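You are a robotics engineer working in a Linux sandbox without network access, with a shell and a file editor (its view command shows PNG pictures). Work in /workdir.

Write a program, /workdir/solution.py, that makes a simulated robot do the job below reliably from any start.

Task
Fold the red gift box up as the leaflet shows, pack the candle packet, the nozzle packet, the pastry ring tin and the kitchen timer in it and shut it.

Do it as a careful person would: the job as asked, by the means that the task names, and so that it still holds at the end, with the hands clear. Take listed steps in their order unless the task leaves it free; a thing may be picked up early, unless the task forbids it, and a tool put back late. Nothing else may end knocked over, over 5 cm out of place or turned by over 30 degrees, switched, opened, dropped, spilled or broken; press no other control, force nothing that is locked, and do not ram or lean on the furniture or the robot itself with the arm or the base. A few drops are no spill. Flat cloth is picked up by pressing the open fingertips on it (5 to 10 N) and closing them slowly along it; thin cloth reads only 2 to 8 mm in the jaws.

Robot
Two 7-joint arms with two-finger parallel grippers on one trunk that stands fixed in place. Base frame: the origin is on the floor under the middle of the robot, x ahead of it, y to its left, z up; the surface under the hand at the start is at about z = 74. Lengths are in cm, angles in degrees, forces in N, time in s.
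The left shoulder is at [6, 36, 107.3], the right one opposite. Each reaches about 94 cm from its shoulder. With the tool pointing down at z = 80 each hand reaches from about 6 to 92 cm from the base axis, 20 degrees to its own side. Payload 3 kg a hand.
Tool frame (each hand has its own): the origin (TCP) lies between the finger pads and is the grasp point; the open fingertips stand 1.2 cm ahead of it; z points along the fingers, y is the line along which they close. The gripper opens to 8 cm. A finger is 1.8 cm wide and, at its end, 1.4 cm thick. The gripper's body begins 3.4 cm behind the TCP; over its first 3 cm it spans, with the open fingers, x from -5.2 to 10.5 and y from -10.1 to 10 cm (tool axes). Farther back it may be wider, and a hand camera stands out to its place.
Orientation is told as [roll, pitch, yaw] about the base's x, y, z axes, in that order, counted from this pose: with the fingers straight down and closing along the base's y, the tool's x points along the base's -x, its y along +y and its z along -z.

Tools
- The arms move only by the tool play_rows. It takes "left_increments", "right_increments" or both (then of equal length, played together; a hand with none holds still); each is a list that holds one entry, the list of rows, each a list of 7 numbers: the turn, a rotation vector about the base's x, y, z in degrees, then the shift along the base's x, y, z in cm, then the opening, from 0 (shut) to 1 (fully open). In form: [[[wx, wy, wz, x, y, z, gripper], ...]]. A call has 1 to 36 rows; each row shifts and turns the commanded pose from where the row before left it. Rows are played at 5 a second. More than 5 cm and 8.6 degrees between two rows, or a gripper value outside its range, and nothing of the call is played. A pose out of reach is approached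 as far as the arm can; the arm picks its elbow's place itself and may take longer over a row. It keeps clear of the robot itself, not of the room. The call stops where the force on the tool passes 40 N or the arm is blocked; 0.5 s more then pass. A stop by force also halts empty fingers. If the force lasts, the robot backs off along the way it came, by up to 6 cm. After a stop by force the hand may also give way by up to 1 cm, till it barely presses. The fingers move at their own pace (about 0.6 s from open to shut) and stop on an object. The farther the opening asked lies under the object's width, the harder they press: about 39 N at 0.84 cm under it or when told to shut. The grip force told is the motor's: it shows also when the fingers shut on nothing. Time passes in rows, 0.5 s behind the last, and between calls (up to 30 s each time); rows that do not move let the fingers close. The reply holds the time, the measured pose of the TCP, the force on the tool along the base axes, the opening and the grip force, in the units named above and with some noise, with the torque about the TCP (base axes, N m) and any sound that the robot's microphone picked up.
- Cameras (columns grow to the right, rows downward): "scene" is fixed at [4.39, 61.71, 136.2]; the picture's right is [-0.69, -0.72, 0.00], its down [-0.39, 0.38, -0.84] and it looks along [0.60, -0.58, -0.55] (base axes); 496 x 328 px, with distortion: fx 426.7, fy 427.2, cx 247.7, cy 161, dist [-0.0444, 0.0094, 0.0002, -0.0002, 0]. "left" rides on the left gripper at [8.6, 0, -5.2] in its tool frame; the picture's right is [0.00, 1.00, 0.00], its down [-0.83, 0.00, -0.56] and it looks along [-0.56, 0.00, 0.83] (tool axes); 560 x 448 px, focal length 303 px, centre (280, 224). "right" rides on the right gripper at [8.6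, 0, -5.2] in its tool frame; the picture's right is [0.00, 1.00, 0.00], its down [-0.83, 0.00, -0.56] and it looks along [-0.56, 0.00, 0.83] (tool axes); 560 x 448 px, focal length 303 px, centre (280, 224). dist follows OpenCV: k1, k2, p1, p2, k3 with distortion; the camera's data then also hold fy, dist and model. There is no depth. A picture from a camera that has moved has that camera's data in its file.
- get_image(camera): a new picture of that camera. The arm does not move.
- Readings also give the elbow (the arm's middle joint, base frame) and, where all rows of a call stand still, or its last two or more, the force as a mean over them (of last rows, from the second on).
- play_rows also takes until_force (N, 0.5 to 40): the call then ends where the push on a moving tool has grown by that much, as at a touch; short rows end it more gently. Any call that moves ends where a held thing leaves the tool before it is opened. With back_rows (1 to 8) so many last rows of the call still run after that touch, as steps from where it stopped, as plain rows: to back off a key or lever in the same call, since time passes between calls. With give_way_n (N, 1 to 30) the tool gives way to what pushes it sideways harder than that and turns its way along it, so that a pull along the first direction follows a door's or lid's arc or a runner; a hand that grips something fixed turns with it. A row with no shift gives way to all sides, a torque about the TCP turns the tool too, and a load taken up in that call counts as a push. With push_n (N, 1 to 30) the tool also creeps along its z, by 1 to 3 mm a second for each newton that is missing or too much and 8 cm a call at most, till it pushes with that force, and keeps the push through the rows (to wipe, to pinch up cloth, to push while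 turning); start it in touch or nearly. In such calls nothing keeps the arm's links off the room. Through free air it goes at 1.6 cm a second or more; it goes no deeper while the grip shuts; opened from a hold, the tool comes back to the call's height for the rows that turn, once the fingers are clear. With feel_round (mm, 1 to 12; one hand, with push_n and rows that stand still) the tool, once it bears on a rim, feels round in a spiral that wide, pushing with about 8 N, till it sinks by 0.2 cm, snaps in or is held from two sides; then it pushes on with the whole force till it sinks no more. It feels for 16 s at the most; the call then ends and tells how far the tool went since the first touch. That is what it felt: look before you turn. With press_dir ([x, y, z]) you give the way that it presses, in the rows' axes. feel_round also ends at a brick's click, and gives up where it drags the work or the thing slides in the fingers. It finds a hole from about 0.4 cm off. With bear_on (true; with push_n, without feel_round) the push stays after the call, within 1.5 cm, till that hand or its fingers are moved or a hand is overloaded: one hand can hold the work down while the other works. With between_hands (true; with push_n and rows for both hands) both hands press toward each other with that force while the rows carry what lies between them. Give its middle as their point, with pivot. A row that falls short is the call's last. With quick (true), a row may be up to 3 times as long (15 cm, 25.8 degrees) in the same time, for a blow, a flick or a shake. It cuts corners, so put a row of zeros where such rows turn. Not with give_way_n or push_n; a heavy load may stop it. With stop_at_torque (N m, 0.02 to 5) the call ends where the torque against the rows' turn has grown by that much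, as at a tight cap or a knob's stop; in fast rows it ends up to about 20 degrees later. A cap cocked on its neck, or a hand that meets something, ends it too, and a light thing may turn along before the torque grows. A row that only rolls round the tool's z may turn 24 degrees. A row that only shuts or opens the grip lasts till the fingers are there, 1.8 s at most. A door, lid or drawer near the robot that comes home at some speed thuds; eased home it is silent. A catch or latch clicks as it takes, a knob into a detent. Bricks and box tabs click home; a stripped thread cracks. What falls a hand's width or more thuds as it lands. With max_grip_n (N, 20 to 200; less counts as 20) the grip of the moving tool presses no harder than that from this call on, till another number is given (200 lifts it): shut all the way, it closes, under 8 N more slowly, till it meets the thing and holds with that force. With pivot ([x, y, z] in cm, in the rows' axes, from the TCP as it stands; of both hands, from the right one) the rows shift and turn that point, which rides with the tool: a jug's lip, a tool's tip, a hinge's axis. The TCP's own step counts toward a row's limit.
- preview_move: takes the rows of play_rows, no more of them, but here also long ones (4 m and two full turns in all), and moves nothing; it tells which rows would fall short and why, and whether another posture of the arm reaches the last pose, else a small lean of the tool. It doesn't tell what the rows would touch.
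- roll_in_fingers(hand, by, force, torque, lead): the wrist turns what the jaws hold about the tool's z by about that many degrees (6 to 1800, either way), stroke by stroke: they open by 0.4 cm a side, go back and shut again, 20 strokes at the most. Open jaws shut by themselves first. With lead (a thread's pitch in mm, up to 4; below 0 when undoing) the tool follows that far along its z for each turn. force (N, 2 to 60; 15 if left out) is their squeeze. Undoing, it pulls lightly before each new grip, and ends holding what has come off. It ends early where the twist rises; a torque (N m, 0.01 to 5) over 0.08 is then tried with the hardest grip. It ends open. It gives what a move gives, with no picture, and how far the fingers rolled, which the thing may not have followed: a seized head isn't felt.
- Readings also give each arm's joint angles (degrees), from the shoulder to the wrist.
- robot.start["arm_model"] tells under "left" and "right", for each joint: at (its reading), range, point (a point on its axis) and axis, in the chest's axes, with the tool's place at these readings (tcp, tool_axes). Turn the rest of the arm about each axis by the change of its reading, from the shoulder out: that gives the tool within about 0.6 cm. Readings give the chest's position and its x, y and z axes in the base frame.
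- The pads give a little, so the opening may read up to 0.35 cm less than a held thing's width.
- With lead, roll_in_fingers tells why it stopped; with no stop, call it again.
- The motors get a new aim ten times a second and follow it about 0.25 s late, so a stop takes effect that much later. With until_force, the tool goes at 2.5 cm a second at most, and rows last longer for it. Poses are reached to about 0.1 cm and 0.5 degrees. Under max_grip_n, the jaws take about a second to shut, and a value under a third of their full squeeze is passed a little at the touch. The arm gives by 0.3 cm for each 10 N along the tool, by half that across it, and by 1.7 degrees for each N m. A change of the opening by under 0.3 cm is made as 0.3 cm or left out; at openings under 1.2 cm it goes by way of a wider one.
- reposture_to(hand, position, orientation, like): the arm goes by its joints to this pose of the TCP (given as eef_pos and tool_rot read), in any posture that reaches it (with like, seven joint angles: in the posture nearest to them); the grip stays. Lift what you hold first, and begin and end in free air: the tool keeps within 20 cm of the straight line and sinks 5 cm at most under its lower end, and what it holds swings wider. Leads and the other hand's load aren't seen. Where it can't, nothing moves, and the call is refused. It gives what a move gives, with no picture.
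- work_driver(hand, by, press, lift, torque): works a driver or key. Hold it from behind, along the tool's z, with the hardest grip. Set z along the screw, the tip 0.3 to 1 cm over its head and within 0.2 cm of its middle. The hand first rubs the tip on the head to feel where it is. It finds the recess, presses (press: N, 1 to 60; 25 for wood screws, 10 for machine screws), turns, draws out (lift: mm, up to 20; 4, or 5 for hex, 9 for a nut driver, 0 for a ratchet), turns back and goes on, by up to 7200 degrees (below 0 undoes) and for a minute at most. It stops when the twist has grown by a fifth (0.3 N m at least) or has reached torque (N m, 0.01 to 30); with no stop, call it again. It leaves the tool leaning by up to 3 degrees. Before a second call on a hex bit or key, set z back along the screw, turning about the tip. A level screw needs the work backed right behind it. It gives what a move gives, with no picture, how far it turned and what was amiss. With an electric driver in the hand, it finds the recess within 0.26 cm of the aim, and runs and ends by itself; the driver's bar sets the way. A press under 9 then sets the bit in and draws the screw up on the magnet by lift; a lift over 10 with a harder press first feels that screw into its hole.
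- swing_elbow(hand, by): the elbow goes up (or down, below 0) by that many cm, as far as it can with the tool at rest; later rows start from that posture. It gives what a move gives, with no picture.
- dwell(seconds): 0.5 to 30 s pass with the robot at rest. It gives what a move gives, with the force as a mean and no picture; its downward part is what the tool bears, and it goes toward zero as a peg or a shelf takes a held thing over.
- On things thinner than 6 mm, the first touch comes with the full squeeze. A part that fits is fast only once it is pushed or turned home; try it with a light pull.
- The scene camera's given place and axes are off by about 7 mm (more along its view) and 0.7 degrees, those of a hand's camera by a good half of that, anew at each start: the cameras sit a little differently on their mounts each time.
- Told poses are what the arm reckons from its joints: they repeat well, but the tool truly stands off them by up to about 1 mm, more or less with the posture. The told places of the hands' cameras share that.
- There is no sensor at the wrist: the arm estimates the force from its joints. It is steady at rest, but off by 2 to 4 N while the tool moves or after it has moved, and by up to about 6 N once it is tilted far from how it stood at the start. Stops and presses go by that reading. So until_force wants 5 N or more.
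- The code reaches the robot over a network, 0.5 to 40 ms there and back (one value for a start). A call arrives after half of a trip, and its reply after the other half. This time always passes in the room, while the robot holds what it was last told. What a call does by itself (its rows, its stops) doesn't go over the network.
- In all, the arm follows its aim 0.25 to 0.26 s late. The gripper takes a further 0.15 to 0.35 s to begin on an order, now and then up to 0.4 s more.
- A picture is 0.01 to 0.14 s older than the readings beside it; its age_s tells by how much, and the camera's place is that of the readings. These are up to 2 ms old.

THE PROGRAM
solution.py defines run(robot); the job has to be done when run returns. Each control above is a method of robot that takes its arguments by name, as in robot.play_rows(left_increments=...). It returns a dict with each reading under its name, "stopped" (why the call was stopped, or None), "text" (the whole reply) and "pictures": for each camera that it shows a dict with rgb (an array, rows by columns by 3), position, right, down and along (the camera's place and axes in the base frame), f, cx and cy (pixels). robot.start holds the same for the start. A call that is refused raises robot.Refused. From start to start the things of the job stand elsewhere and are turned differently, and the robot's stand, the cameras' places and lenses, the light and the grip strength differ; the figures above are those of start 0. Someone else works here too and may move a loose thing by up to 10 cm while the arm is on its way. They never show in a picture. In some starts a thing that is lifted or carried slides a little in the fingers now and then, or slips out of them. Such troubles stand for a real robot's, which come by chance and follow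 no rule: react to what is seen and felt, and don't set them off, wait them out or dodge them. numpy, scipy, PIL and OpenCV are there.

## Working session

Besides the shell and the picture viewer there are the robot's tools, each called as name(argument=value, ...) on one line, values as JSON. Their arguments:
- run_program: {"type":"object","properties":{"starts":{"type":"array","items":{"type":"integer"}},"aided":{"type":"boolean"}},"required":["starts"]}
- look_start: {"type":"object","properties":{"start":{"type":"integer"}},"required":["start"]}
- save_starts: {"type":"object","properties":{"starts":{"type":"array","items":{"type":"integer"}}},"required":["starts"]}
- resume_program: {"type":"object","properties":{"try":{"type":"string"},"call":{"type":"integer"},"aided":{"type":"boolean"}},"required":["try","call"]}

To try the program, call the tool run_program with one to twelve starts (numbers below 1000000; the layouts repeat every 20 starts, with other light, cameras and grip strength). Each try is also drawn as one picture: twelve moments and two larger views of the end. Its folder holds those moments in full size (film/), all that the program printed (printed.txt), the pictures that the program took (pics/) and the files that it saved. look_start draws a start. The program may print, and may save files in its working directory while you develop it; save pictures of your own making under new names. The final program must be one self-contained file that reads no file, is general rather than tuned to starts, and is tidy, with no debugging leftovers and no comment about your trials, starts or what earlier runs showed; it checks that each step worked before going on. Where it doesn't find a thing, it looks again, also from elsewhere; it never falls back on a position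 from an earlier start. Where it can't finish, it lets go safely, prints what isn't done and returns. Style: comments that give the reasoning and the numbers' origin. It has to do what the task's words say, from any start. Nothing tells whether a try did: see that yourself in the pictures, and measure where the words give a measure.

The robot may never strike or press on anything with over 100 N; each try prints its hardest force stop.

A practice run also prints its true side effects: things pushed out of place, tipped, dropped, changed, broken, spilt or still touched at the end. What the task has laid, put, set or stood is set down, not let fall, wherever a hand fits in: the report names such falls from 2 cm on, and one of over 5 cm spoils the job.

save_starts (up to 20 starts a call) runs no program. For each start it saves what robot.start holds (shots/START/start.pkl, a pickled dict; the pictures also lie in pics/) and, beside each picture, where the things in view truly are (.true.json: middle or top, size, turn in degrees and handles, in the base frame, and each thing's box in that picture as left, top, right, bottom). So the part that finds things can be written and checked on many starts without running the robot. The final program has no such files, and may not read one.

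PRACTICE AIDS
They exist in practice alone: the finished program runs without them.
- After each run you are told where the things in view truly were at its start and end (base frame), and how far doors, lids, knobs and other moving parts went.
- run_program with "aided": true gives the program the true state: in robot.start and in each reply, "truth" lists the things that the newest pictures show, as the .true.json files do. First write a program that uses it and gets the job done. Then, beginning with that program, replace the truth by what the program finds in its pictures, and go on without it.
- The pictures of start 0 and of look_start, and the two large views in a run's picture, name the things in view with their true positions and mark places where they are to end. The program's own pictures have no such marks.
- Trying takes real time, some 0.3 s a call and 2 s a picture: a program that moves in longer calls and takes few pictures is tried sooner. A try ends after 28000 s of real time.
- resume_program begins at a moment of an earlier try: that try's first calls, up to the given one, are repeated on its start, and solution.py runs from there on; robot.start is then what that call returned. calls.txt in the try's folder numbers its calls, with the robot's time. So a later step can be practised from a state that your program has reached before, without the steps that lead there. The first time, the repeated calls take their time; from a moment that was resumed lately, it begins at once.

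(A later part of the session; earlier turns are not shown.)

run_program(starts=[52,43,38,39,29,27,31,37], aided=true)

```text
start 52: the program ran to its end; ended at 1304 s after 735 calls; force stops 0; side effects: none; picture: runs/078_start52/film.png
truly, at the start (base frame, cm): red gift box middle [58.6, -24.3, 74.1], turned 144.0 degrees; candle packet middle [63.6, 2.7, 75.4], turned 159.0 degrees; red gift box inside top [58.5, -24.4, 74.3], turned 144.0 degrees; nozzle packet middle [53.3, 14.5, 75.4], turned 164.0 degrees; pastry ring tin middle [66.1, 10.1, 75.4], turned 71.0 degrees; kitchen timer middle [50.8, 7.1, 75.4], turned 71.0 degrees; white goods tray middle [58.2, 8.6, 74.6], turned 71.0 degrees; red gift box right back ear middle [44.2, -26.8, 74.1], turned to 0.0 degrees (shut 90.0, open 0.0); red gift box back wall middle [52.4, -32.9, 74.1], turned to -0.0 degrees (shut 90.0, open 0.0); red gift box right side middle [50.5, -18.3, 74.1], turned to -0.0 degrees (shut 90.0, open 0.0); red gift box right lid wing middle [38.9, -35.9, 74.1], turned to 0.0 degrees (shut 90.0, open 0.0); red gift box lid middle [46.4, -41.0, 74.1], turned to -0.0 degrees (shut 90.0, open 0.0); red gift box left back ear middle [60.5, -38.8, 74.1], turned to 0.0 degrees (shut 90.0, open 0.0); red gift box left side middle [66.8, -30.3, 74.1], turned to -0.0 degrees (shut 90.0, open 0.0); red gift box front wall middle [64.9, -15.7, 74.1], turned to -0.0 degrees (shut 90.0, open 0.0); red gift box right front ear middle [56.9, -9.7, 74.1], turned to -0.0 degrees (shut 90.0, open 0.0)
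truly, at the end (base frame, cm): red gift box wall top middle [57.0, -22.2, 79.1], turned to 86.0 degrees (shut 90.0, open 0.0); red gift box front wall middle [57.1, -21.9, 76.6], turned to 89.4 degrees (shut 90.0, open 0.0); red gift box inner wall middle [56.9, -22.6, 76.7], turned to 93.1 degrees (shut 90.0, open 0.0); red gift box lid flap middle [56.8, -23.0, 76.7], turned to 86.0 degrees (shut 90.0, open 0.0); red gift box right back ear middle [48.2, -36.1, 76.6], turned to 89.4 degrees (shut 90.0, open 0.0); red gift box back wall middle [52.8, -37.8, 76.6], turned to 87.5 degrees (shut 90.0, open 0.0); red gift box lid middle [54.8, -30.5, 78.9], turned to 93.7 degrees (shut 90.0, open 0.0); red gift box right lid wing middle [48.0, -28.4, 77.0], turned to 91.6 degrees (shut 90.0, open 0.0); red gift box right side middle [47.6, -27.8, 76.6], turned to 89.9 degrees (shut 90.0, open 0.0); red gift box left lid wing middle [61.8, -32.1, 77.0], turned to 90.2 degrees (shut 90.0, open 0.0); red gift box left side middle [62.4, -31.8, 76.6], turned to 89.4 degrees (shut 90.0, open 0.0); red gift box leaflet middle [88.8, -19.9, 87.3], turned -90.0 degrees; white goods tray middle [58.2, 8.6, 74.6], turned 71.0 degrees
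truly, parts that move: red gift box right back ear turns from 90 (shut) to 0 (open) degrees: 0 at the start, -21.5 to 146.8 on the way, 89.4 at the end; red gift box back wall turns from 90 (shut) to 0 (open) degrees: -0 at the start, -0.1 to 90.5 on the way, 87.5 at the end; red gift box right side turns from 90 (shut) to 0 (open) degrees: -0 at the start, -0 to 145.7 on the way, 89.9 at the end; red gift box right lid wing turns from 90 (shut) to 0 (open) degrees: 0 at the start, -0.1 to 158 on the way, 91.6 at the end; red gift box lid turns from 90 (shut) to 0 (open) degrees: -0 at the start, -2.3 to 93.7 on the way, 93.7 at the end; red gift box left back ear turns from 90 (shut) to 0 (open) degrees: 0 at the start, -21.6 to 141.2 on the way, 89.5 at the end; red gift box left side turns from 90 (shut) to 0 (open) degrees: -0 at the start, -0 to 145.8 on the way, 89.4 at the end; red gift box front wall turns from 90 (shut) to 0 (open) degrees: -0 at the start, -0.2 to 91 on the way, 89.4 at the end
   #353 DRIFT right [-131    7   99  150   46   45   -9] [-116   -6   84  149   57   54  -16] own 6.0 margin 24
== #735 END keep 0.56 clicks 2

start 43: the program ran to its end; ended at 1363 s after 747 calls; force stops 0; side effects: none; picture: runs/078_start43/film.png
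truly, at the start (base frame, cm): red gift box middle [58.9, -26.4, 74.1], turned 152.0 degrees; candle packet middle [69.2, 0.8, 75.4], turned 179.0 degrees; red gift box inside top [58.8, -26.6, 74.3], turned 152.0 degrees; nozzle packet middle [55.6, 8.3, 75.4], turned -176.0 degrees; pastry ring tin middle [69.1, 8.6, 75.4], turned 91.0 degrees; kitchen timer middle [55.7, 0.5, 75.4], turned 91.0 degrees; red gift box right back ear middle [45.0, -31.0, 74.1], turned to 0.0 degrees (shut 90.0, open 0.0); red gift box right side middle [50.0, -21.7, 74.1], turned to -0.0 degrees (shut 90.0, open 0.0); red gift box back wall middle [53.9, -35.8, 74.1], turned to -0.0 degrees (shut 90.0, open 0.0); red gift box right lid wing middle [41.0, -40.8, 74.1], turned to 0.0 degrees (shut 90.0, open 0.0); red gift box right front ear middle [55.0, -12.2, 74.1], turned to -0.0 degrees (shut 90.0, open 0.0); red gift box lid middle [49.2, -44.7, 74.1], turned to 0.0 degrees (shut 90.0, open 0.0); red gift box front wall middle [63.9, -17.0, 74.1], turned to -0.0 degrees (shut 90.0, open 0.0); red gift box left back ear middle [62.9, -40.5, 74.1], turned to 0.0 degrees (shut 90.0, open 0.0); red gift box left side middle [67.8, -31.2, 74.1], turned to -0.0 degrees (shut 90.0, open 0.0); red gift box wall top middle [65.2, -14.6, 74.1], turned to -0.0 degrees (shut 90.0, open 0.0)
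truly, at the end (base frame, cm): red gift box wall top middle [57.3, -26.4, 79.1], turned to 84.2 degrees (shut 90.0, open 0.0); red gift box front wall middle [57.4, -26.0, 76.6], turned to 89.4 degrees (shut 90.0, open 0.0); red gift box inner wall middle [57.2, -26.7, 76.7], turned to 94.9 degrees (shut 90.0, open 0.0); red gift box lid flap middle [57.1, -27.2, 76.5], turned to 85.3 degrees (shut 90.0, open 0.0); red gift box lid middle [55.0, -34.6, 78.8], turned to 94.4 degrees (shut 90.0, open 0.0); red gift box right back ear middle [48.4, -40.2, 76.6], turned to 89.4 degrees (shut 90.0, open 0.0); red gift box right lid wing middle [48.2, -32.4, 76.9], turned to 90.3 degrees (shut 90.0, open 0.0); red gift box right side middle [47.8, -31.9, 76.6], turned to 90.1 degrees (shut 90.0, open 0.0); red gift box left lid wing middle [62.0, -36.3, 76.9], turned to 91.6 degrees (shut 90.0, open 0.0); red gift box left side middle [62.6, -36.0, 76.6], turned to 89.6 degrees (shut 90.0, open 0.0); red gift box back wall middle [53.0, -41.9, 76.6], turned to 87.6 degrees (shut 90.0, open 0.0); red gift box leaflet middle [89.7, -20.1, 87.3], turned -90.0 degrees; white goods tray middle [62.1, 4.4, 74.6], turned 91.0 degrees
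truly, parts that move: red gift box right back ear turns from 90 (shut) to 0 (open) degrees: 0 at the start, -20.3 to 146.6 on the way, 89.4 at the end; red gift box right side turns from 90 (shut) to 0 (open) degrees: -0 at the start, -0 to 145.3 on the way, 90.1 at the end; red gift box back wall turns from 90 (shut) to 0 (open) degrees: -0 at the start, -0.1 to 90.5 on the way, 87.6 at the end; red gift box right lid wing turns from 90 (shut) to 0 (open) degrees: 0 at the start, -0.3 to 155.5 on the way, 90.3 at the end; red gift box right front ear turns from 90 (shut) to 0 (open) degrees: -0 at the start, -6.5 to 136 on the way, 89.6 at the end; red gift box lid turns from 90 (shut) to 0 (open) degrees: 0 at the start, -1.3 to 94.4 on the way, 94.4 at the end; red gift box front wall turns from 90 (shut) to 0 (open) degrees: -0 at the start, -0 to 91.2 on the way, 89.4 at the end; red gift box left back ear turns from 90 (shut) to 0 (open) degrees: 0 at the start, -22.5 to 140.8 on the way, 89.5 at the end
== #747 END keep 0.56 clicks 2

start 38: the program ran to its end; ended at 719 s after 391 calls; force stops 1, the hardest at 42 N; side effects: none; picture: runs/078_start38/film.png
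truly, at the start (base frame, cm): red gift box middle [43.2, -17.0, 74.1], turned 180.0 degrees; candle packet middle [42.2, 15.9, 75.4], turned 1.0 degrees; red gift box inside top [43.2, -17.1, 74.3], turned 180.0 degrees; nozzle packet middle [56.1, 8.9, 75.4], turned 6.0 degrees; pastry ring tin middle [42.6, 8.1, 75.4], turned -87.0 degrees; kitchen timer middle [55.6, 16.6, 75.4], turned -87.0 degrees; white goods tray middle [49.4, 12.5, 74.6], turned -87.0 degrees; red gift box left side middle [53.3, -17.1, 74.1], turned to -0.0 degrees (shut 90.0, open 0.0); red gift box left front ear middle [53.4, -6.3, 74.1], turned to -0.0 degrees (shut 90.0, open 0.0); red gift box front wall middle [43.3, -6.3, 74.1], turned to -0.0 degrees (shut 90.0, open 0.0); red gift box wall top middle [43.3, -3.6, 74.1], turned to -0.0 degrees (shut 90.0, open 0.0); red gift box inner wall middle [43.3, -0.8, 74.1], turned to 0.0 degrees (shut 90.0, open 0.0); blue t-shirt middle [71.5, 39.9, 76.8], its own corners (two of the hem, then the upper outer ends) [[65.2, 41.7, 74.2], [68.1, 33.0, 74.2], [71.1, 30.3, 74.1], [67.1, 48.1, 74.1]], the middle of its top edge [81.5, 37.8, 74.2], 20% lying open; red gift box left back ear middle [53.2, -27.6, 74.1], turned to 0.0 degrees (shut 90.0, open 0.0); red gift box leaflet middle [77.0, -9.8, 87.3], turned -95.0 degrees; red gift box back wall middle [43.1, -27.6, 74.1], turned to -0.0 degrees (shut 90.0, open 0.0)
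truly, at the end (base frame, cm): red gift box middle [57.1, -12.0, 74.2], turned -175.0 degrees; candle packet middle [42.2, 15.9, 75.4], turned 1.0 degrees; red gift box inside top [57.1, -12.2, 74.3], turned -175.0 degrees; nozzle packet middle [56.1, 8.9, 75.4], turned 6.0 degrees; pastry ring tin middle [42.6, 8.1, 75.4], turned -87.0 degrees; kitchen timer middle [55.6, 16.6, 75.4], turned -87.0 degrees; red gift box inner wall middle [56.3, -2.9, 79.6], turned to 68.5 degrees (shut 90.0, open 0.0); red gift box wall top middle [56.1, -0.7, 78.3], turned to 37.1 degrees (shut 90.0, open 0.0); red gift box left front ear middle [61.4, -3.3, 76.9], turned to 81.3 degrees (shut 90.0, open 0.0); red gift box right front ear middle [51.4, -4.3, 76.9], turned to 82.7 degrees (shut 90.0, open 0.0); red gift box front wall middle [56.2, -2.3, 76.1], turned to 50.5 degrees (shut 90.0, open 0.0); red gift box lid flap middle [60.0, -42.2, 74.2], turned to 0.4 degrees (shut 90.0, open 0.0); red gift box lid middle [59.1, -32.6, 74.1], turned to 0.1 degrees (shut 90.0, open 0.0); red gift box right lid wing middle [50.0, -33.8, 74.2], turned to 0.7 degrees (shut 90.0, open 0.0); red gift box left lid wing middle [68.1, -32.1, 74.2], turned to 0.2 degrees (shut 90.0, open 0.0); red gift box right side middle [49.3, -12.7, 76.6], turned to 84.4 degrees (shut 90.0, open 0.0)
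truly, parts that move: red gift box left side turns from 90 (shut) to 0 (open) degrees: -0 at the start, -0 to 143.9 on the way, 82.7 at the end; red gift box left front ear turns from 90 (shut) to 0 (open) degrees: -0 at the start, -3.5 to 133.5 on the way, 81.3 at the end; red gift box front wall turns from 90 (shut) to 0 (open) degrees: -0 at the start, -0 to 91.7 on the way, 50.5 at the end; red gift box wall top turns from 90 (shut) to 0 (open) degrees: -0 at the start, -0 to 68.6 on the way, 37.1 at the end; red gift box inner wall turns from 90 (shut) to 0 (open) degrees: 0 at the start, -1.4 to 120.6 on the way, 68.5 at the end; red gift box left back ear turns from 90 (shut) to 0 (open) degrees: 0 at the start, -16.9 to 151.1 on the way, 88.9 at the end; red gift box back wall turns from 90 (shut) to 0 (open) degrees: -0 at the start, -1.6 to 2.2 on the way, -0.2 at the end; red gift box lid turns from 90 (shut) to 0 (open) degrees: 0 at the start, -0.5 to 0.7 on the way, 0.1 at the end
close_front broken off: the box has been moved
close_front broken off: the box has been moved
FAILED could not lock the front wall

start 39: the program ran to its end; ended at 1446 s after 822 calls; force stops 0; side effects: none; picture: runs/078_start39/film.png
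truly, at the start (base frame, cm): red gift box middle [53.6, -20.8, 74.1], turned -160.0 degrees; candle packet middle [48.5, 9.7, 75.4], turned 93.0 degrees; red gift box inside top [53.6, -21.0, 74.3], turned -160.0 degrees; nozzle packet middle [55.2, 23.8, 75.4], turned 98.0 degrees; pastry ring tin middle [56.2, 10.3, 75.4], turned 5.0 degrees; kitchen timer middle [47.4, 23.1, 75.4], turned 5.0 degrees; red gift box left side middle [63.1, -17.4, 74.1], turned to -0.0 degrees (shut 90.0, open 0.0); red gift box left front ear middle [59.4, -7.3, 74.1], turned to -0.0 degrees (shut 90.0, open 0.0); white goods tray middle [51.7, 17.0, 74.6], turned 5.0 degrees; red gift box front wall middle [50.0, -10.8, 74.1], turned to -0.0 degrees (shut 90.0, open 0.0); red gift box left back ear middle [66.7, -27.3, 74.1], turned to 0.0 degrees (shut 90.0, open 0.0); red gift box wall top middle [49.0, -8.2, 74.1], turned to -0.0 degrees (shut 90.0, open 0.0); red gift box leaflet middle [84.8, -21.6, 87.3], turned -85.0 degrees; red gift box inner wall middle [48.1, -5.6, 74.1], turned to 0.0 degrees (shut 90.0, open 0.0); red gift box back wall middle [57.2, -30.8, 74.1], turned to -0.0 degrees (shut 90.0, open 0.0); red gift box right side middle [44.1, -24.3, 74.1], turned to -0.0 degrees (shut 90.0, open 0.0)
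truly, at the end (base frame, cm): red gift box middle [57.9, 3.8, 75.7], turned 171.0 degrees; candle packet middle [53.6, -1.1, 75.8], turned 166.0 degrees; red gift box inside top [57.9, 3.6, 75.8], turned 171.0 degrees; nozzle packet middle [55.2, 23.8, 75.4], turned 98.0 degrees; pastry ring tin middle [60.2, -2.3, 75.8], turned -12.0 degrees; kitchen timer middle [47.4, 23.1, 75.4], turned 5.0 degrees; red gift box wall top middle [59.0, 10.5, 82.0], turned to 87.5 degrees (shut 90.0, open 0.0); red gift box front wall middle [59.1, 11.2, 79.6], turned to 89.4 degrees (shut 90.0, open 0.0); red gift box inner wall middle [59.0, 10.5, 79.5], turned to 91.6 degrees (shut 90.0, open 0.0); red gift box left front ear middle [63.8, 10.2, 79.6], turned to 89.6 degrees (shut 90.0, open 0.0); red gift box right front ear middle [54.3, 11.7, 79.6], turned to 89.6 degrees (shut 90.0, open 0.0); red gift box lid flap middle [53.3, -25.3, 76.7], turned to 51.1 degrees (shut 90.0, open 0.0); red gift box right lid wing middle [47.6, -15.7, 76.7], turned to 92.1 degrees (shut 90.0, open 0.0); red gift box left lid wing middle [61.7, -17.9, 76.7], turned to 92.2 degrees (shut 90.0, open 0.0); red gift box lid middle [54.7, -16.5, 74.8], turned to -1.7 degrees (shut 90.0, open 0.0); red gift box left side middle [65.4, 2.1, 78.1], turned to 89.0 degrees (shut 90.0, open 0.0)
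truly, parts that move: red gift box left side turns from 90 (shut) to 0 (open) degrees: -0 at the start, -0 to 154.5 on the way, 89 at the end; red gift box left front ear turns from 90 (shut) to 0 (open) degrees: -0 at the start, -49.1 to 139.6 on the way, 89.6 at the end; red gift box front wall turns from 90 (shut) to 0 (open) degrees: -0 at the start, -0 to 90.6 on the way, 89.4 at the end; red gift box left back ear turns from 90 (shut) to 0 (open) degrees: 0 at the start, -49.5 to 146.7 on the way, 84.4 at the end; red gift box wall top turns from 90 (shut) to 0 (open) degrees: -0 at the start, -0 to 97.4 on the way, 87.5 at the end; red gift box inner wall turns from 90 (shut) to 0 (open) degrees: 0 at the start, 0 to 105.9 on the way, 91.6 at the end; red gift box back wall turns from 90 (shut) to 0 (open) degrees: -0 at the start, -0 to 90.4 on the way, 14.8 at the end; red gift box right side turns from 90 (shut) to 0 (open) degrees: -0 at the start, -0 to 146.2 on the way, 89 at the end
packing the pastry ring tin: the fingers do not get round the pastry ring tin
packing the pastry ring tin: the fingers do not get round the pastry ring tin
packing the pastry ring tin: the fingers do not get round the pastry ring tin
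FAILED the box does not look as expected

start 29: the program ran to its end; ended at 1329 s after 751 calls; force stops 0; side effects: none; picture: runs/078_start29/film.png
truly, at the start (base frame, cm): red gift box middle [51.3, -20.3, 74.1], turned 175.0 degrees; candle packet middle [52.9, 28.6, 75.4], turned -85.0 degrees; red gift box inside top [51.3, -20.5, 74.3], turned 175.0 degrees; nozzle packet middle [46.8, 14.3, 75.4], turned -80.0 degrees; pastry ring tin middle [45.2, 27.7, 75.4], turned -173.0 degrees; kitchen timer middle [54.5, 15.2, 75.4], turned -173.0 degrees; red gift box left side middle [61.4, -21.2, 74.1], turned to -0.0 degrees (shut 90.0, open 0.0); red gift box front wall middle [52.2, -9.7, 74.1], turned to -0.0 degrees (shut 90.0, open 0.0); red gift box left front ear middle [62.3, -10.5, 74.1], turned to -0.0 degrees (shut 90.0, open 0.0); red gift box wall top middle [52.5, -6.9, 74.1], turned to -0.0 degrees (shut 90.0, open 0.0); red gift box inner wall middle [52.7, -4.2, 74.1], turned to 0.0 degrees (shut 90.0, open 0.0); red gift box back wall middle [50.4, -30.9, 74.1], turned to -0.0 degrees (shut 90.0, open 0.0); red gift box right side middle [41.2, -19.4, 74.1], turned to -0.0 degrees (shut 90.0, open 0.0); red gift box left back ear middle [60.5, -31.7, 74.1], turned to 0.0 degrees (shut 90.0, open 0.0); red gift box right front ear middle [42.2, -8.7, 74.1], turned to -0.0 degrees (shut 90.0, open 0.0); white goods tray middle [50.0, 21.2, 74.6], turned -173.0 degrees
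truly, at the end (base frame, cm): red gift box wall top middle [49.4, -13.9, 79.1], turned to 85.5 degrees (shut 90.0, open 0.0); red gift box front wall middle [49.4, -13.5, 76.6], turned to 89.4 degrees (shut 90.0, open 0.0); red gift box inner wall middle [49.4, -14.2, 76.7], turned to 93.7 degrees (shut 90.0, open 0.0); red gift box lid flap middle [49.4, -14.7, 76.6], turned to 85.7 degrees (shut 90.0, open 0.0); red gift box right back ear middle [44.5, -29.6, 76.6], turned to 89.4 degrees (shut 90.0, open 0.0); red gift box back wall middle [49.4, -30.0, 76.6], turned to 87.5 degrees (shut 90.0, open 0.0); red gift box lid middle [49.4, -22.4, 78.8], turned to 94.0 degrees (shut 90.0, open 0.0); red gift box right lid wing middle [42.2, -22.1, 76.9], turned to 90.6 degrees (shut 90.0, open 0.0); red gift box right side middle [41.7, -21.7, 76.6], turned to 90.1 degrees (shut 90.0, open 0.0); red gift box left lid wing middle [56.6, -22.2, 77.0], turned to 89.9 degrees (shut 90.0, open 0.0); red gift box left side middle [57.1, -21.7, 76.6], turned to 89.5 degrees (shut 90.0, open 0.0); red gift box leaflet middle [87.2, -13.3, 87.3], turned -92.0 degrees
truly, parts that move: red gift box left side turns from 90 (shut) to 0 (open) degrees: -0 at the start, -0 to 150.4 on the way, 89.5 at the end; red gift box front wall turns from 90 (shut) to 0 (open) degrees: -0 at the start, -0 to 91.3 on the way, 89.4 at the end; red gift box left front ear turns from 90 (shut) to 0 (open) degrees: -0 at the start, -34.7 to 139.5 on the way, 89.6 at the end; red gift box wall top turns from 90 (shut) to 0 (open) degrees: -0 at the start, -0.1 to 97.8 on the way, 85.5 at the end; red gift box inner wall turns from 90 (shut) to 0 (open) degrees: 0 at the start, -1.4 to 106.9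 on the way, 93.7 at the end; red gift box back wall turns from 90 (shut) to 0 (open) degrees: -0 at the start, -0.1 to 90.5 on the way, 87.5 at the end; red gift box right side turns from 90 (shut) to 0 (open) degrees: -0 at the start, -0 to 144.5 on the way, 90.1 at the end; red gift box left back ear turns from 90 (shut) to 0 (open) degrees: 0 at the start, -35.2 to 143.7 on the way, 89.5 at the end
shut_lid broken off: the flap does not go in
shut_lid broken off: the flap does not go in
== #751 END keep 0.57 clicks 2

start 27: the program ran to its end; ended at 1402 s after 792 calls; force stops 0; side effects: none; picture: runs/078_start27/film.png
truly, at the start (base frame, cm): red gift box middle [51.3, -19.2, 74.1], turned 151.0 degrees; candle packet middle [45.1, 22.3, 75.4], turned 62.0 degrees; red gift box inside top [51.2, -19.4, 74.3], turned 151.0 degrees; nozzle packet middle [57.9, 31.2, 75.4], turned 67.0 degrees; pastry ring tin middle [52.1, 19.0, 75.4], turned -26.0 degrees; kitchen timer middle [50.9, 34.5, 75.4], turned -26.0 degrees; red gift box left side middle [60.1, -24.1, 74.1], turned to -0.0 degrees (shut 90.0, open 0.0); red gift box back wall middle [46.1, -28.5, 74.1], turned to -0.0 degrees (shut 90.0, open 0.0); red gift box right side middle [42.4, -14.4, 74.1], turned to -0.0 degrees (shut 90.0, open 0.0); red gift box front wall middle [56.4, -9.9, 74.1], turned to -0.0 degrees (shut 90.0, open 0.0); white goods tray middle [51.5, 27.0, 74.6], turned -26.0 degrees; red gift box wall top middle [57.7, -7.5, 74.1], turned to -0.0 degrees (shut 90.0, open 0.0); red gift box left back ear middle [55.0, -33.4, 74.1], turned to 0.0 degrees (shut 90.0, open 0.0); red gift box left front ear middle [65.3, -14.7, 74.1], turned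 to -0.0 degrees (shut 90.0, open 0.0); red gift box right back ear middle [37.3, -23.6, 74.1], turned to 0.0 degrees (shut 90.0, open 0.0); red gift box right front ear middle [47.6, -4.9, 74.1], turned to -0.0 degrees (shut 90.0, open 0.0)
truly, at the end (base frame, cm): red gift box wall top middle [48.1, -9.1, 79.1], turned to 85.1 degrees (shut 90.0, open 0.0); red gift box front wall middle [48.2, -8.7, 76.6], turned to 89.4 degrees (shut 90.0, open 0.0); red gift box inner wall middle [48.1, -9.4, 76.7], turned to 94.1 degrees (shut 90.0, open 0.0); red gift box lid flap middle [48.1, -9.9, 76.7], turned to 85.8 degrees (shut 90.0, open 0.0); red gift box lid middle [47.5, -17.6, 78.9], turned to 93.9 degrees (shut 90.0, open 0.0); red gift box left back ear middle [51.9, -25.1, 76.6], turned to 89.4 degrees (shut 90.0, open 0.0); red gift box left lid wing middle [54.7, -17.9, 77.0], turned to 89.9 degrees (shut 90.0, open 0.0); red gift box left side middle [55.2, -17.5, 76.6], turned to 89.5 degrees (shut 90.0, open 0.0); red gift box leaflet middle [79.6, -17.5, 87.3], turned -79.0 degrees; red gift box back wall middle [46.9, -25.1, 76.6], turned to 87.5 degrees (shut 90.0, open 0.0); red gift box right lid wing middle [40.3, -16.8, 77.0], turned to 90.2 degrees (shut 90.0, open 0.0); red gift box right side middle [39.9, -16.3, 76.6], turned to 89.9 degrees (shut 90.0, open 0.0); white goods tray middle [51.5, 27.0, 74.6], turned -26.0 degrees
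truly, parts that move: red gift box left side turns from 90 (shut) to 0 (open) degrees: -0 at the start, -0 to 147.1 on the way, 89.5 at the end; red gift box back wall turns from 90 (shut) to 0 (open) degrees: -0 at the start, -0.2 to 90.5 on the way, 87.5 at the end; red gift box right side turns from 90 (shut) to 0 (open) degrees: -0 at the start, -0 to 147 on the way, 89.9 at the end; red gift box front wall turns from 90 (shut) to 0 (open) degrees: -0 at the start, -0 to 90.7 on the way, 89.4 at the end; red gift box wall top turns from 90 (shut) to 0 (open) degrees: -0 at the start, -0.1 to 97.4 on the way, 85.1 at the end; red gift box left back ear turns from 90 (shut) to 0 (open) degrees: 0 at the start, -25 to 141.5 on the way, 89.4 at the end; red gift box left front ear turns from 90 (shut) to 0 (open) degrees: -0 at the start, -24.6 to 130.9 on the way, 89.6 at the end; red gift box right back ear turns from 90 (shut) to 0 (open) degrees: 0 at the start, -25.1 to 147.7 on the way, 89.4 at the end
packing the pastry ring tin: there is no free way for the right arm
packing the nozzle packet: stopped in row 18 (left hand): the held thing left the tool; the commanded pose is now the measured one
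== #792 END keep 0.57 clicks 2

start 31: the program ran to its end; ended at 1291 s after 724 calls; force stops 0; side effects: none; picture: runs/078_start31/film.png
truly, at the start (base frame, cm): red gift box middle [55.1, -35.5, 74.1], turned -169.0 degrees; candle packet middle [45.0, -3.0, 75.4], turned 68.0 degrees; red gift box inside top [55.2, -35.7, 74.3], turned -169.0 degrees; nozzle packet middle [56.9, 7.0, 75.4], turned 73.0 degrees; pastry ring tin middle [52.3, -5.7, 75.4], turned -20.0 degrees; kitchen timer middle [49.6, 9.7, 75.4], turned -20.0 degrees; red gift box right side middle [45.2, -37.3, 74.1], turned to -0.0 degrees (shut 90.0, open 0.0); red gift box right front ear middle [43.2, -26.8, 74.1], turned to -0.0 degrees (shut 90.0, open 0.0); red gift box right back ear middle [47.1, -47.7, 74.1], turned to 0.0 degrees (shut 90.0, open 0.0); red gift box front wall middle [53.2, -25.0, 74.1], turned to -0.0 degrees (shut 90.0, open 0.0); red gift box back wall middle [57.1, -45.9, 74.1], turned to -0.0 degrees (shut 90.0, open 0.0); white goods tray middle [50.9, 2.2, 74.6], turned -20.0 degrees; red gift box wall top middle [52.7, -22.3, 74.1], turned to -0.0 degrees (shut 90.0, open 0.0); red gift box left side middle [65.1, -33.6, 74.1], turned to -0.0 degrees (shut 90.0, open 0.0); red gift box inner wall middle [52.2, -19.6, 74.1], turned to 0.0 degrees (shut 90.0, open 0.0); red gift box left front ear middle [63.1, -23.1, 74.1], turned to -0.0 degrees (shut 90.0, open 0.0)
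truly, at the end (base frame, cm): red gift box wall top middle [58.3, -26.2, 79.1], turned to 86.3 degrees (shut 90.0, open 0.0); red gift box front wall middle [58.4, -25.9, 76.6], turned to 89.4 degrees (shut 90.0, open 0.0); red gift box inner wall middle [58.2, -26.6, 76.7], turned to 92.8 degrees (shut 90.0, open 0.0); red gift box lid flap middle [58.1, -27.0, 76.7], turned to 86.0 degrees (shut 90.0, open 0.0); red gift box lid middle [56.0, -34.5, 78.9], turned to 93.7 degrees (shut 90.0, open 0.0); red gift box right back ear middle [49.4, -40.1, 76.6], turned to 89.4 degrees (shut 90.0, open 0.0); red gift box right lid wing middle [49.2, -32.3, 77.0], turned to 90.7 degrees (shut 90.0, open 0.0); red gift box leaflet middle [82.3, -19.5, 87.3], turned -84.0 degrees; red gift box right side middle [48.8, -31.8, 76.6], turned to 89.9 degrees (shut 90.0, open 0.0); red gift box left lid wing middle [63.0, -36.1, 77.0], turned to 92.6 degrees (shut 90.0, open 0.0); red gift box back wall middle [54.0, -41.8, 76.6], turned to 87.5 degrees (shut 90.0, open 0.0); red gift box left side middle [63.6, -35.8, 76.6], turned to 89.4 degrees (shut 90.0, open 0.0); white goods tray middle [51.0, 2.2, 74.6], turned -20.0 degrees
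truly, parts that move: red gift box right side turns from 90 (shut) to 0 (open) degrees: -0 at the start, -0 to 147 on the way, 89.9 at the end; red gift box right front ear turns from 90 (shut) to 0 (open) degrees: -0 at the start, -24.6 to 135.2 on the way, 89.6 at the end; red gift box right back ear turns from 90 (shut) to 0 (open) degrees: 0 at the start, -25 to 143.9 on the way, 89.4 at the end; red gift box front wall turns from 90 (shut) to 0 (open) degrees: -0 at the start, -0 to 90.8 on the way, 89.4 at the end; red gift box back wall turns from 90 (shut) to 0 (open) degrees: -0 at the start, -0.1 to 90.5 on the way, 87.5 at the end; red gift box wall top turns from 90 (shut) to 0 (open) degrees: -0 at the start, -0.2 to 97.7 on the way, 86.3 at the end; red gift box left side turns from 90 (shut) to 0 (open) degrees: -0 at the start, -0 to 147.2 on the way, 89.4 at the end; red gift box inner wall turns from 90 (shut) to 0 (open) degrees: 0 at the start, -1.5 to 104.7 on the way, 92.8 at the end
== #724 END keep 0.57 clicks 2

start 37: the program ran to its end; ended at 1283 s after 727 calls; force stops 0; side effects: none; picture: runs/078_start37/film.png
truly, at the start (base frame, cm): red gift box middle [52.0, -30.2, 74.1], turned 166.0 degrees; candle packet middle [50.9, 6.9, 75.4], turned -2.0 degrees; red gift box inside top [52.0, -30.4, 74.3], turned 166.0 degrees; nozzle packet middle [64.4, -0.9, 75.4], turned 3.0 degrees; pastry ring tin middle [50.9, -0.9, 75.4], turned -90.0 degrees; kitchen timer middle [64.4, 6.9, 75.4], turned -90.0 degrees; red gift box right side middle [42.2, -27.7, 74.1], turned to -0.0 degrees (shut 90.0, open 0.0); red gift box back wall middle [49.4, -40.5, 74.1], turned to -0.0 degrees (shut 90.0, open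 0.0); red gift box right back ear middle [39.6, -37.9, 74.1], turned to 0.0 degrees (shut 90.0, open 0.0); red gift box front wall middle [54.7, -19.9, 74.1], turned to -0.0 degrees (shut 90.0, open 0.0); red gift box right front ear middle [44.9, -17.3, 74.1], turned to -0.0 degrees (shut 90.0, open 0.0); red gift box left side middle [61.8, -32.7, 74.1], turned to -0.0 degrees (shut 90.0, open 0.0); red gift box left back ear middle [59.1, -43.0, 74.1], turned to 0.0 degrees (shut 90.0, open 0.0); red gift box wall top middle [55.4, -17.2, 74.1], turned to -0.0 degrees (shut 90.0, open 0.0); red gift box lid middle [46.8, -50.3, 74.1], turned to -0.0 degrees (shut 90.0, open 0.0); red gift box right lid wing middle [38.0, -48.3, 74.1], turned to 0.0 degrees (shut 90.0, open 0.0)
truly, at the end (base frame, cm): red gift box wall top middle [57.3, -26.4, 79.1], turned to 83.5 degrees (shut 90.0, open 0.0); red gift box front wall middle [57.4, -26.1, 76.6], turned to 89.4 degrees (shut 90.0, open 0.0); red gift box inner wall middle [57.2, -26.8, 76.7], turned to 95.6 degrees (shut 90.0, open 0.0); red gift box lid flap middle [57.0, -27.2, 76.7], turned to 85.9 degrees (shut 90.0, open 0.0); red gift box lid middle [55.0, -34.6, 78.9], turned to 93.8 degrees (shut 90.0, open 0.0); red gift box right back ear middle [48.4, -40.2, 76.6], turned to 89.4 degrees (shut 90.0, open 0.0); red gift box right lid wing middle [48.1, -32.4, 77.0], turned to 88.3 degrees (shut 90.0, open 0.0); red gift box right side middle [47.8, -31.9, 76.6], turned to 90.0 degrees (shut 90.0, open 0.0); red gift box left lid wing middle [62.0, -36.3, 77.0], turned to 89.1 degrees (shut 90.0, open 0.0); red gift box left side middle [62.6, -36.0, 76.6], turned to 89.4 degrees (shut 90.0, open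 0.0); red gift box back wall middle [53.0, -41.9, 76.6], turned to 87.5 degrees (shut 90.0, open 0.0); red gift box leaflet middle [82.5, -35.9, 87.3], turned -89.0 degrees; white goods tray middle [57.9, 3.1, 74.6], turned -90.0 degrees
truly, parts that move: red gift box right side turns from 90 (shut) to 0 (open) degrees: -0 at the start, -0 to 146.3 on the way, 90 at the end; red gift box back wall turns from 90 (shut) to 0 (open) degrees: -0 at the start, -0.1 to 90.5 on the way, 87.5 at the end; red gift box right back ear turns from 90 (shut) to 0 (open) degrees: 0 at the start, -23.2 to 143.8 on the way, 89.4 at the end; red gift box front wall turns from 90 (shut) to 0 (open) degrees: -0 at the start, -0 to 91.1 on the way, 89.4 at the end; red gift box right front ear turns from 90 (shut) to 0 (open) degrees: -0 at the start, -22.9 to 133.4 on the way, 89.6 at the end; red gift box left side turns from 90 (shut) to 0 (open) degrees: -0 at the start, -0 to 147 on the way, 89.4 at the end; red gift box left back ear turns from 90 (shut) to 0 (open) degrees: 0 at the start, -24.9 to 140.7 on the way, 89.5 at the end; red gift box wall top turns from 90 (shut) to 0 (open) degrees: -0 at the start, -0.1 to 97.3 on the way, 83.5 at the end
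== #727 END keep 0.57 clicks 2
```

```bash
cd /workdir && ls runs | tail -12 && wc -l src/*
```

```text
075_start35
075_start36
076_start30
077_start30
078_start27
078_start29
078_start31
078_start37
078_start38
078_start39
078_start43
078_start52
    56 src/a_head.py
    74 src/b_box.py
   141 src/c_arm.py
   226 src/e_vision.py
   165 src/e_world.py
   262 src/f_robot.py
   113 src/g_plan.py
   305 src/h_tray.py
   186 src/i_lid.py
   253 src/j_pack.py
   191 src/k_steps.py
   143 src/z_dev.py
  2115 total
```

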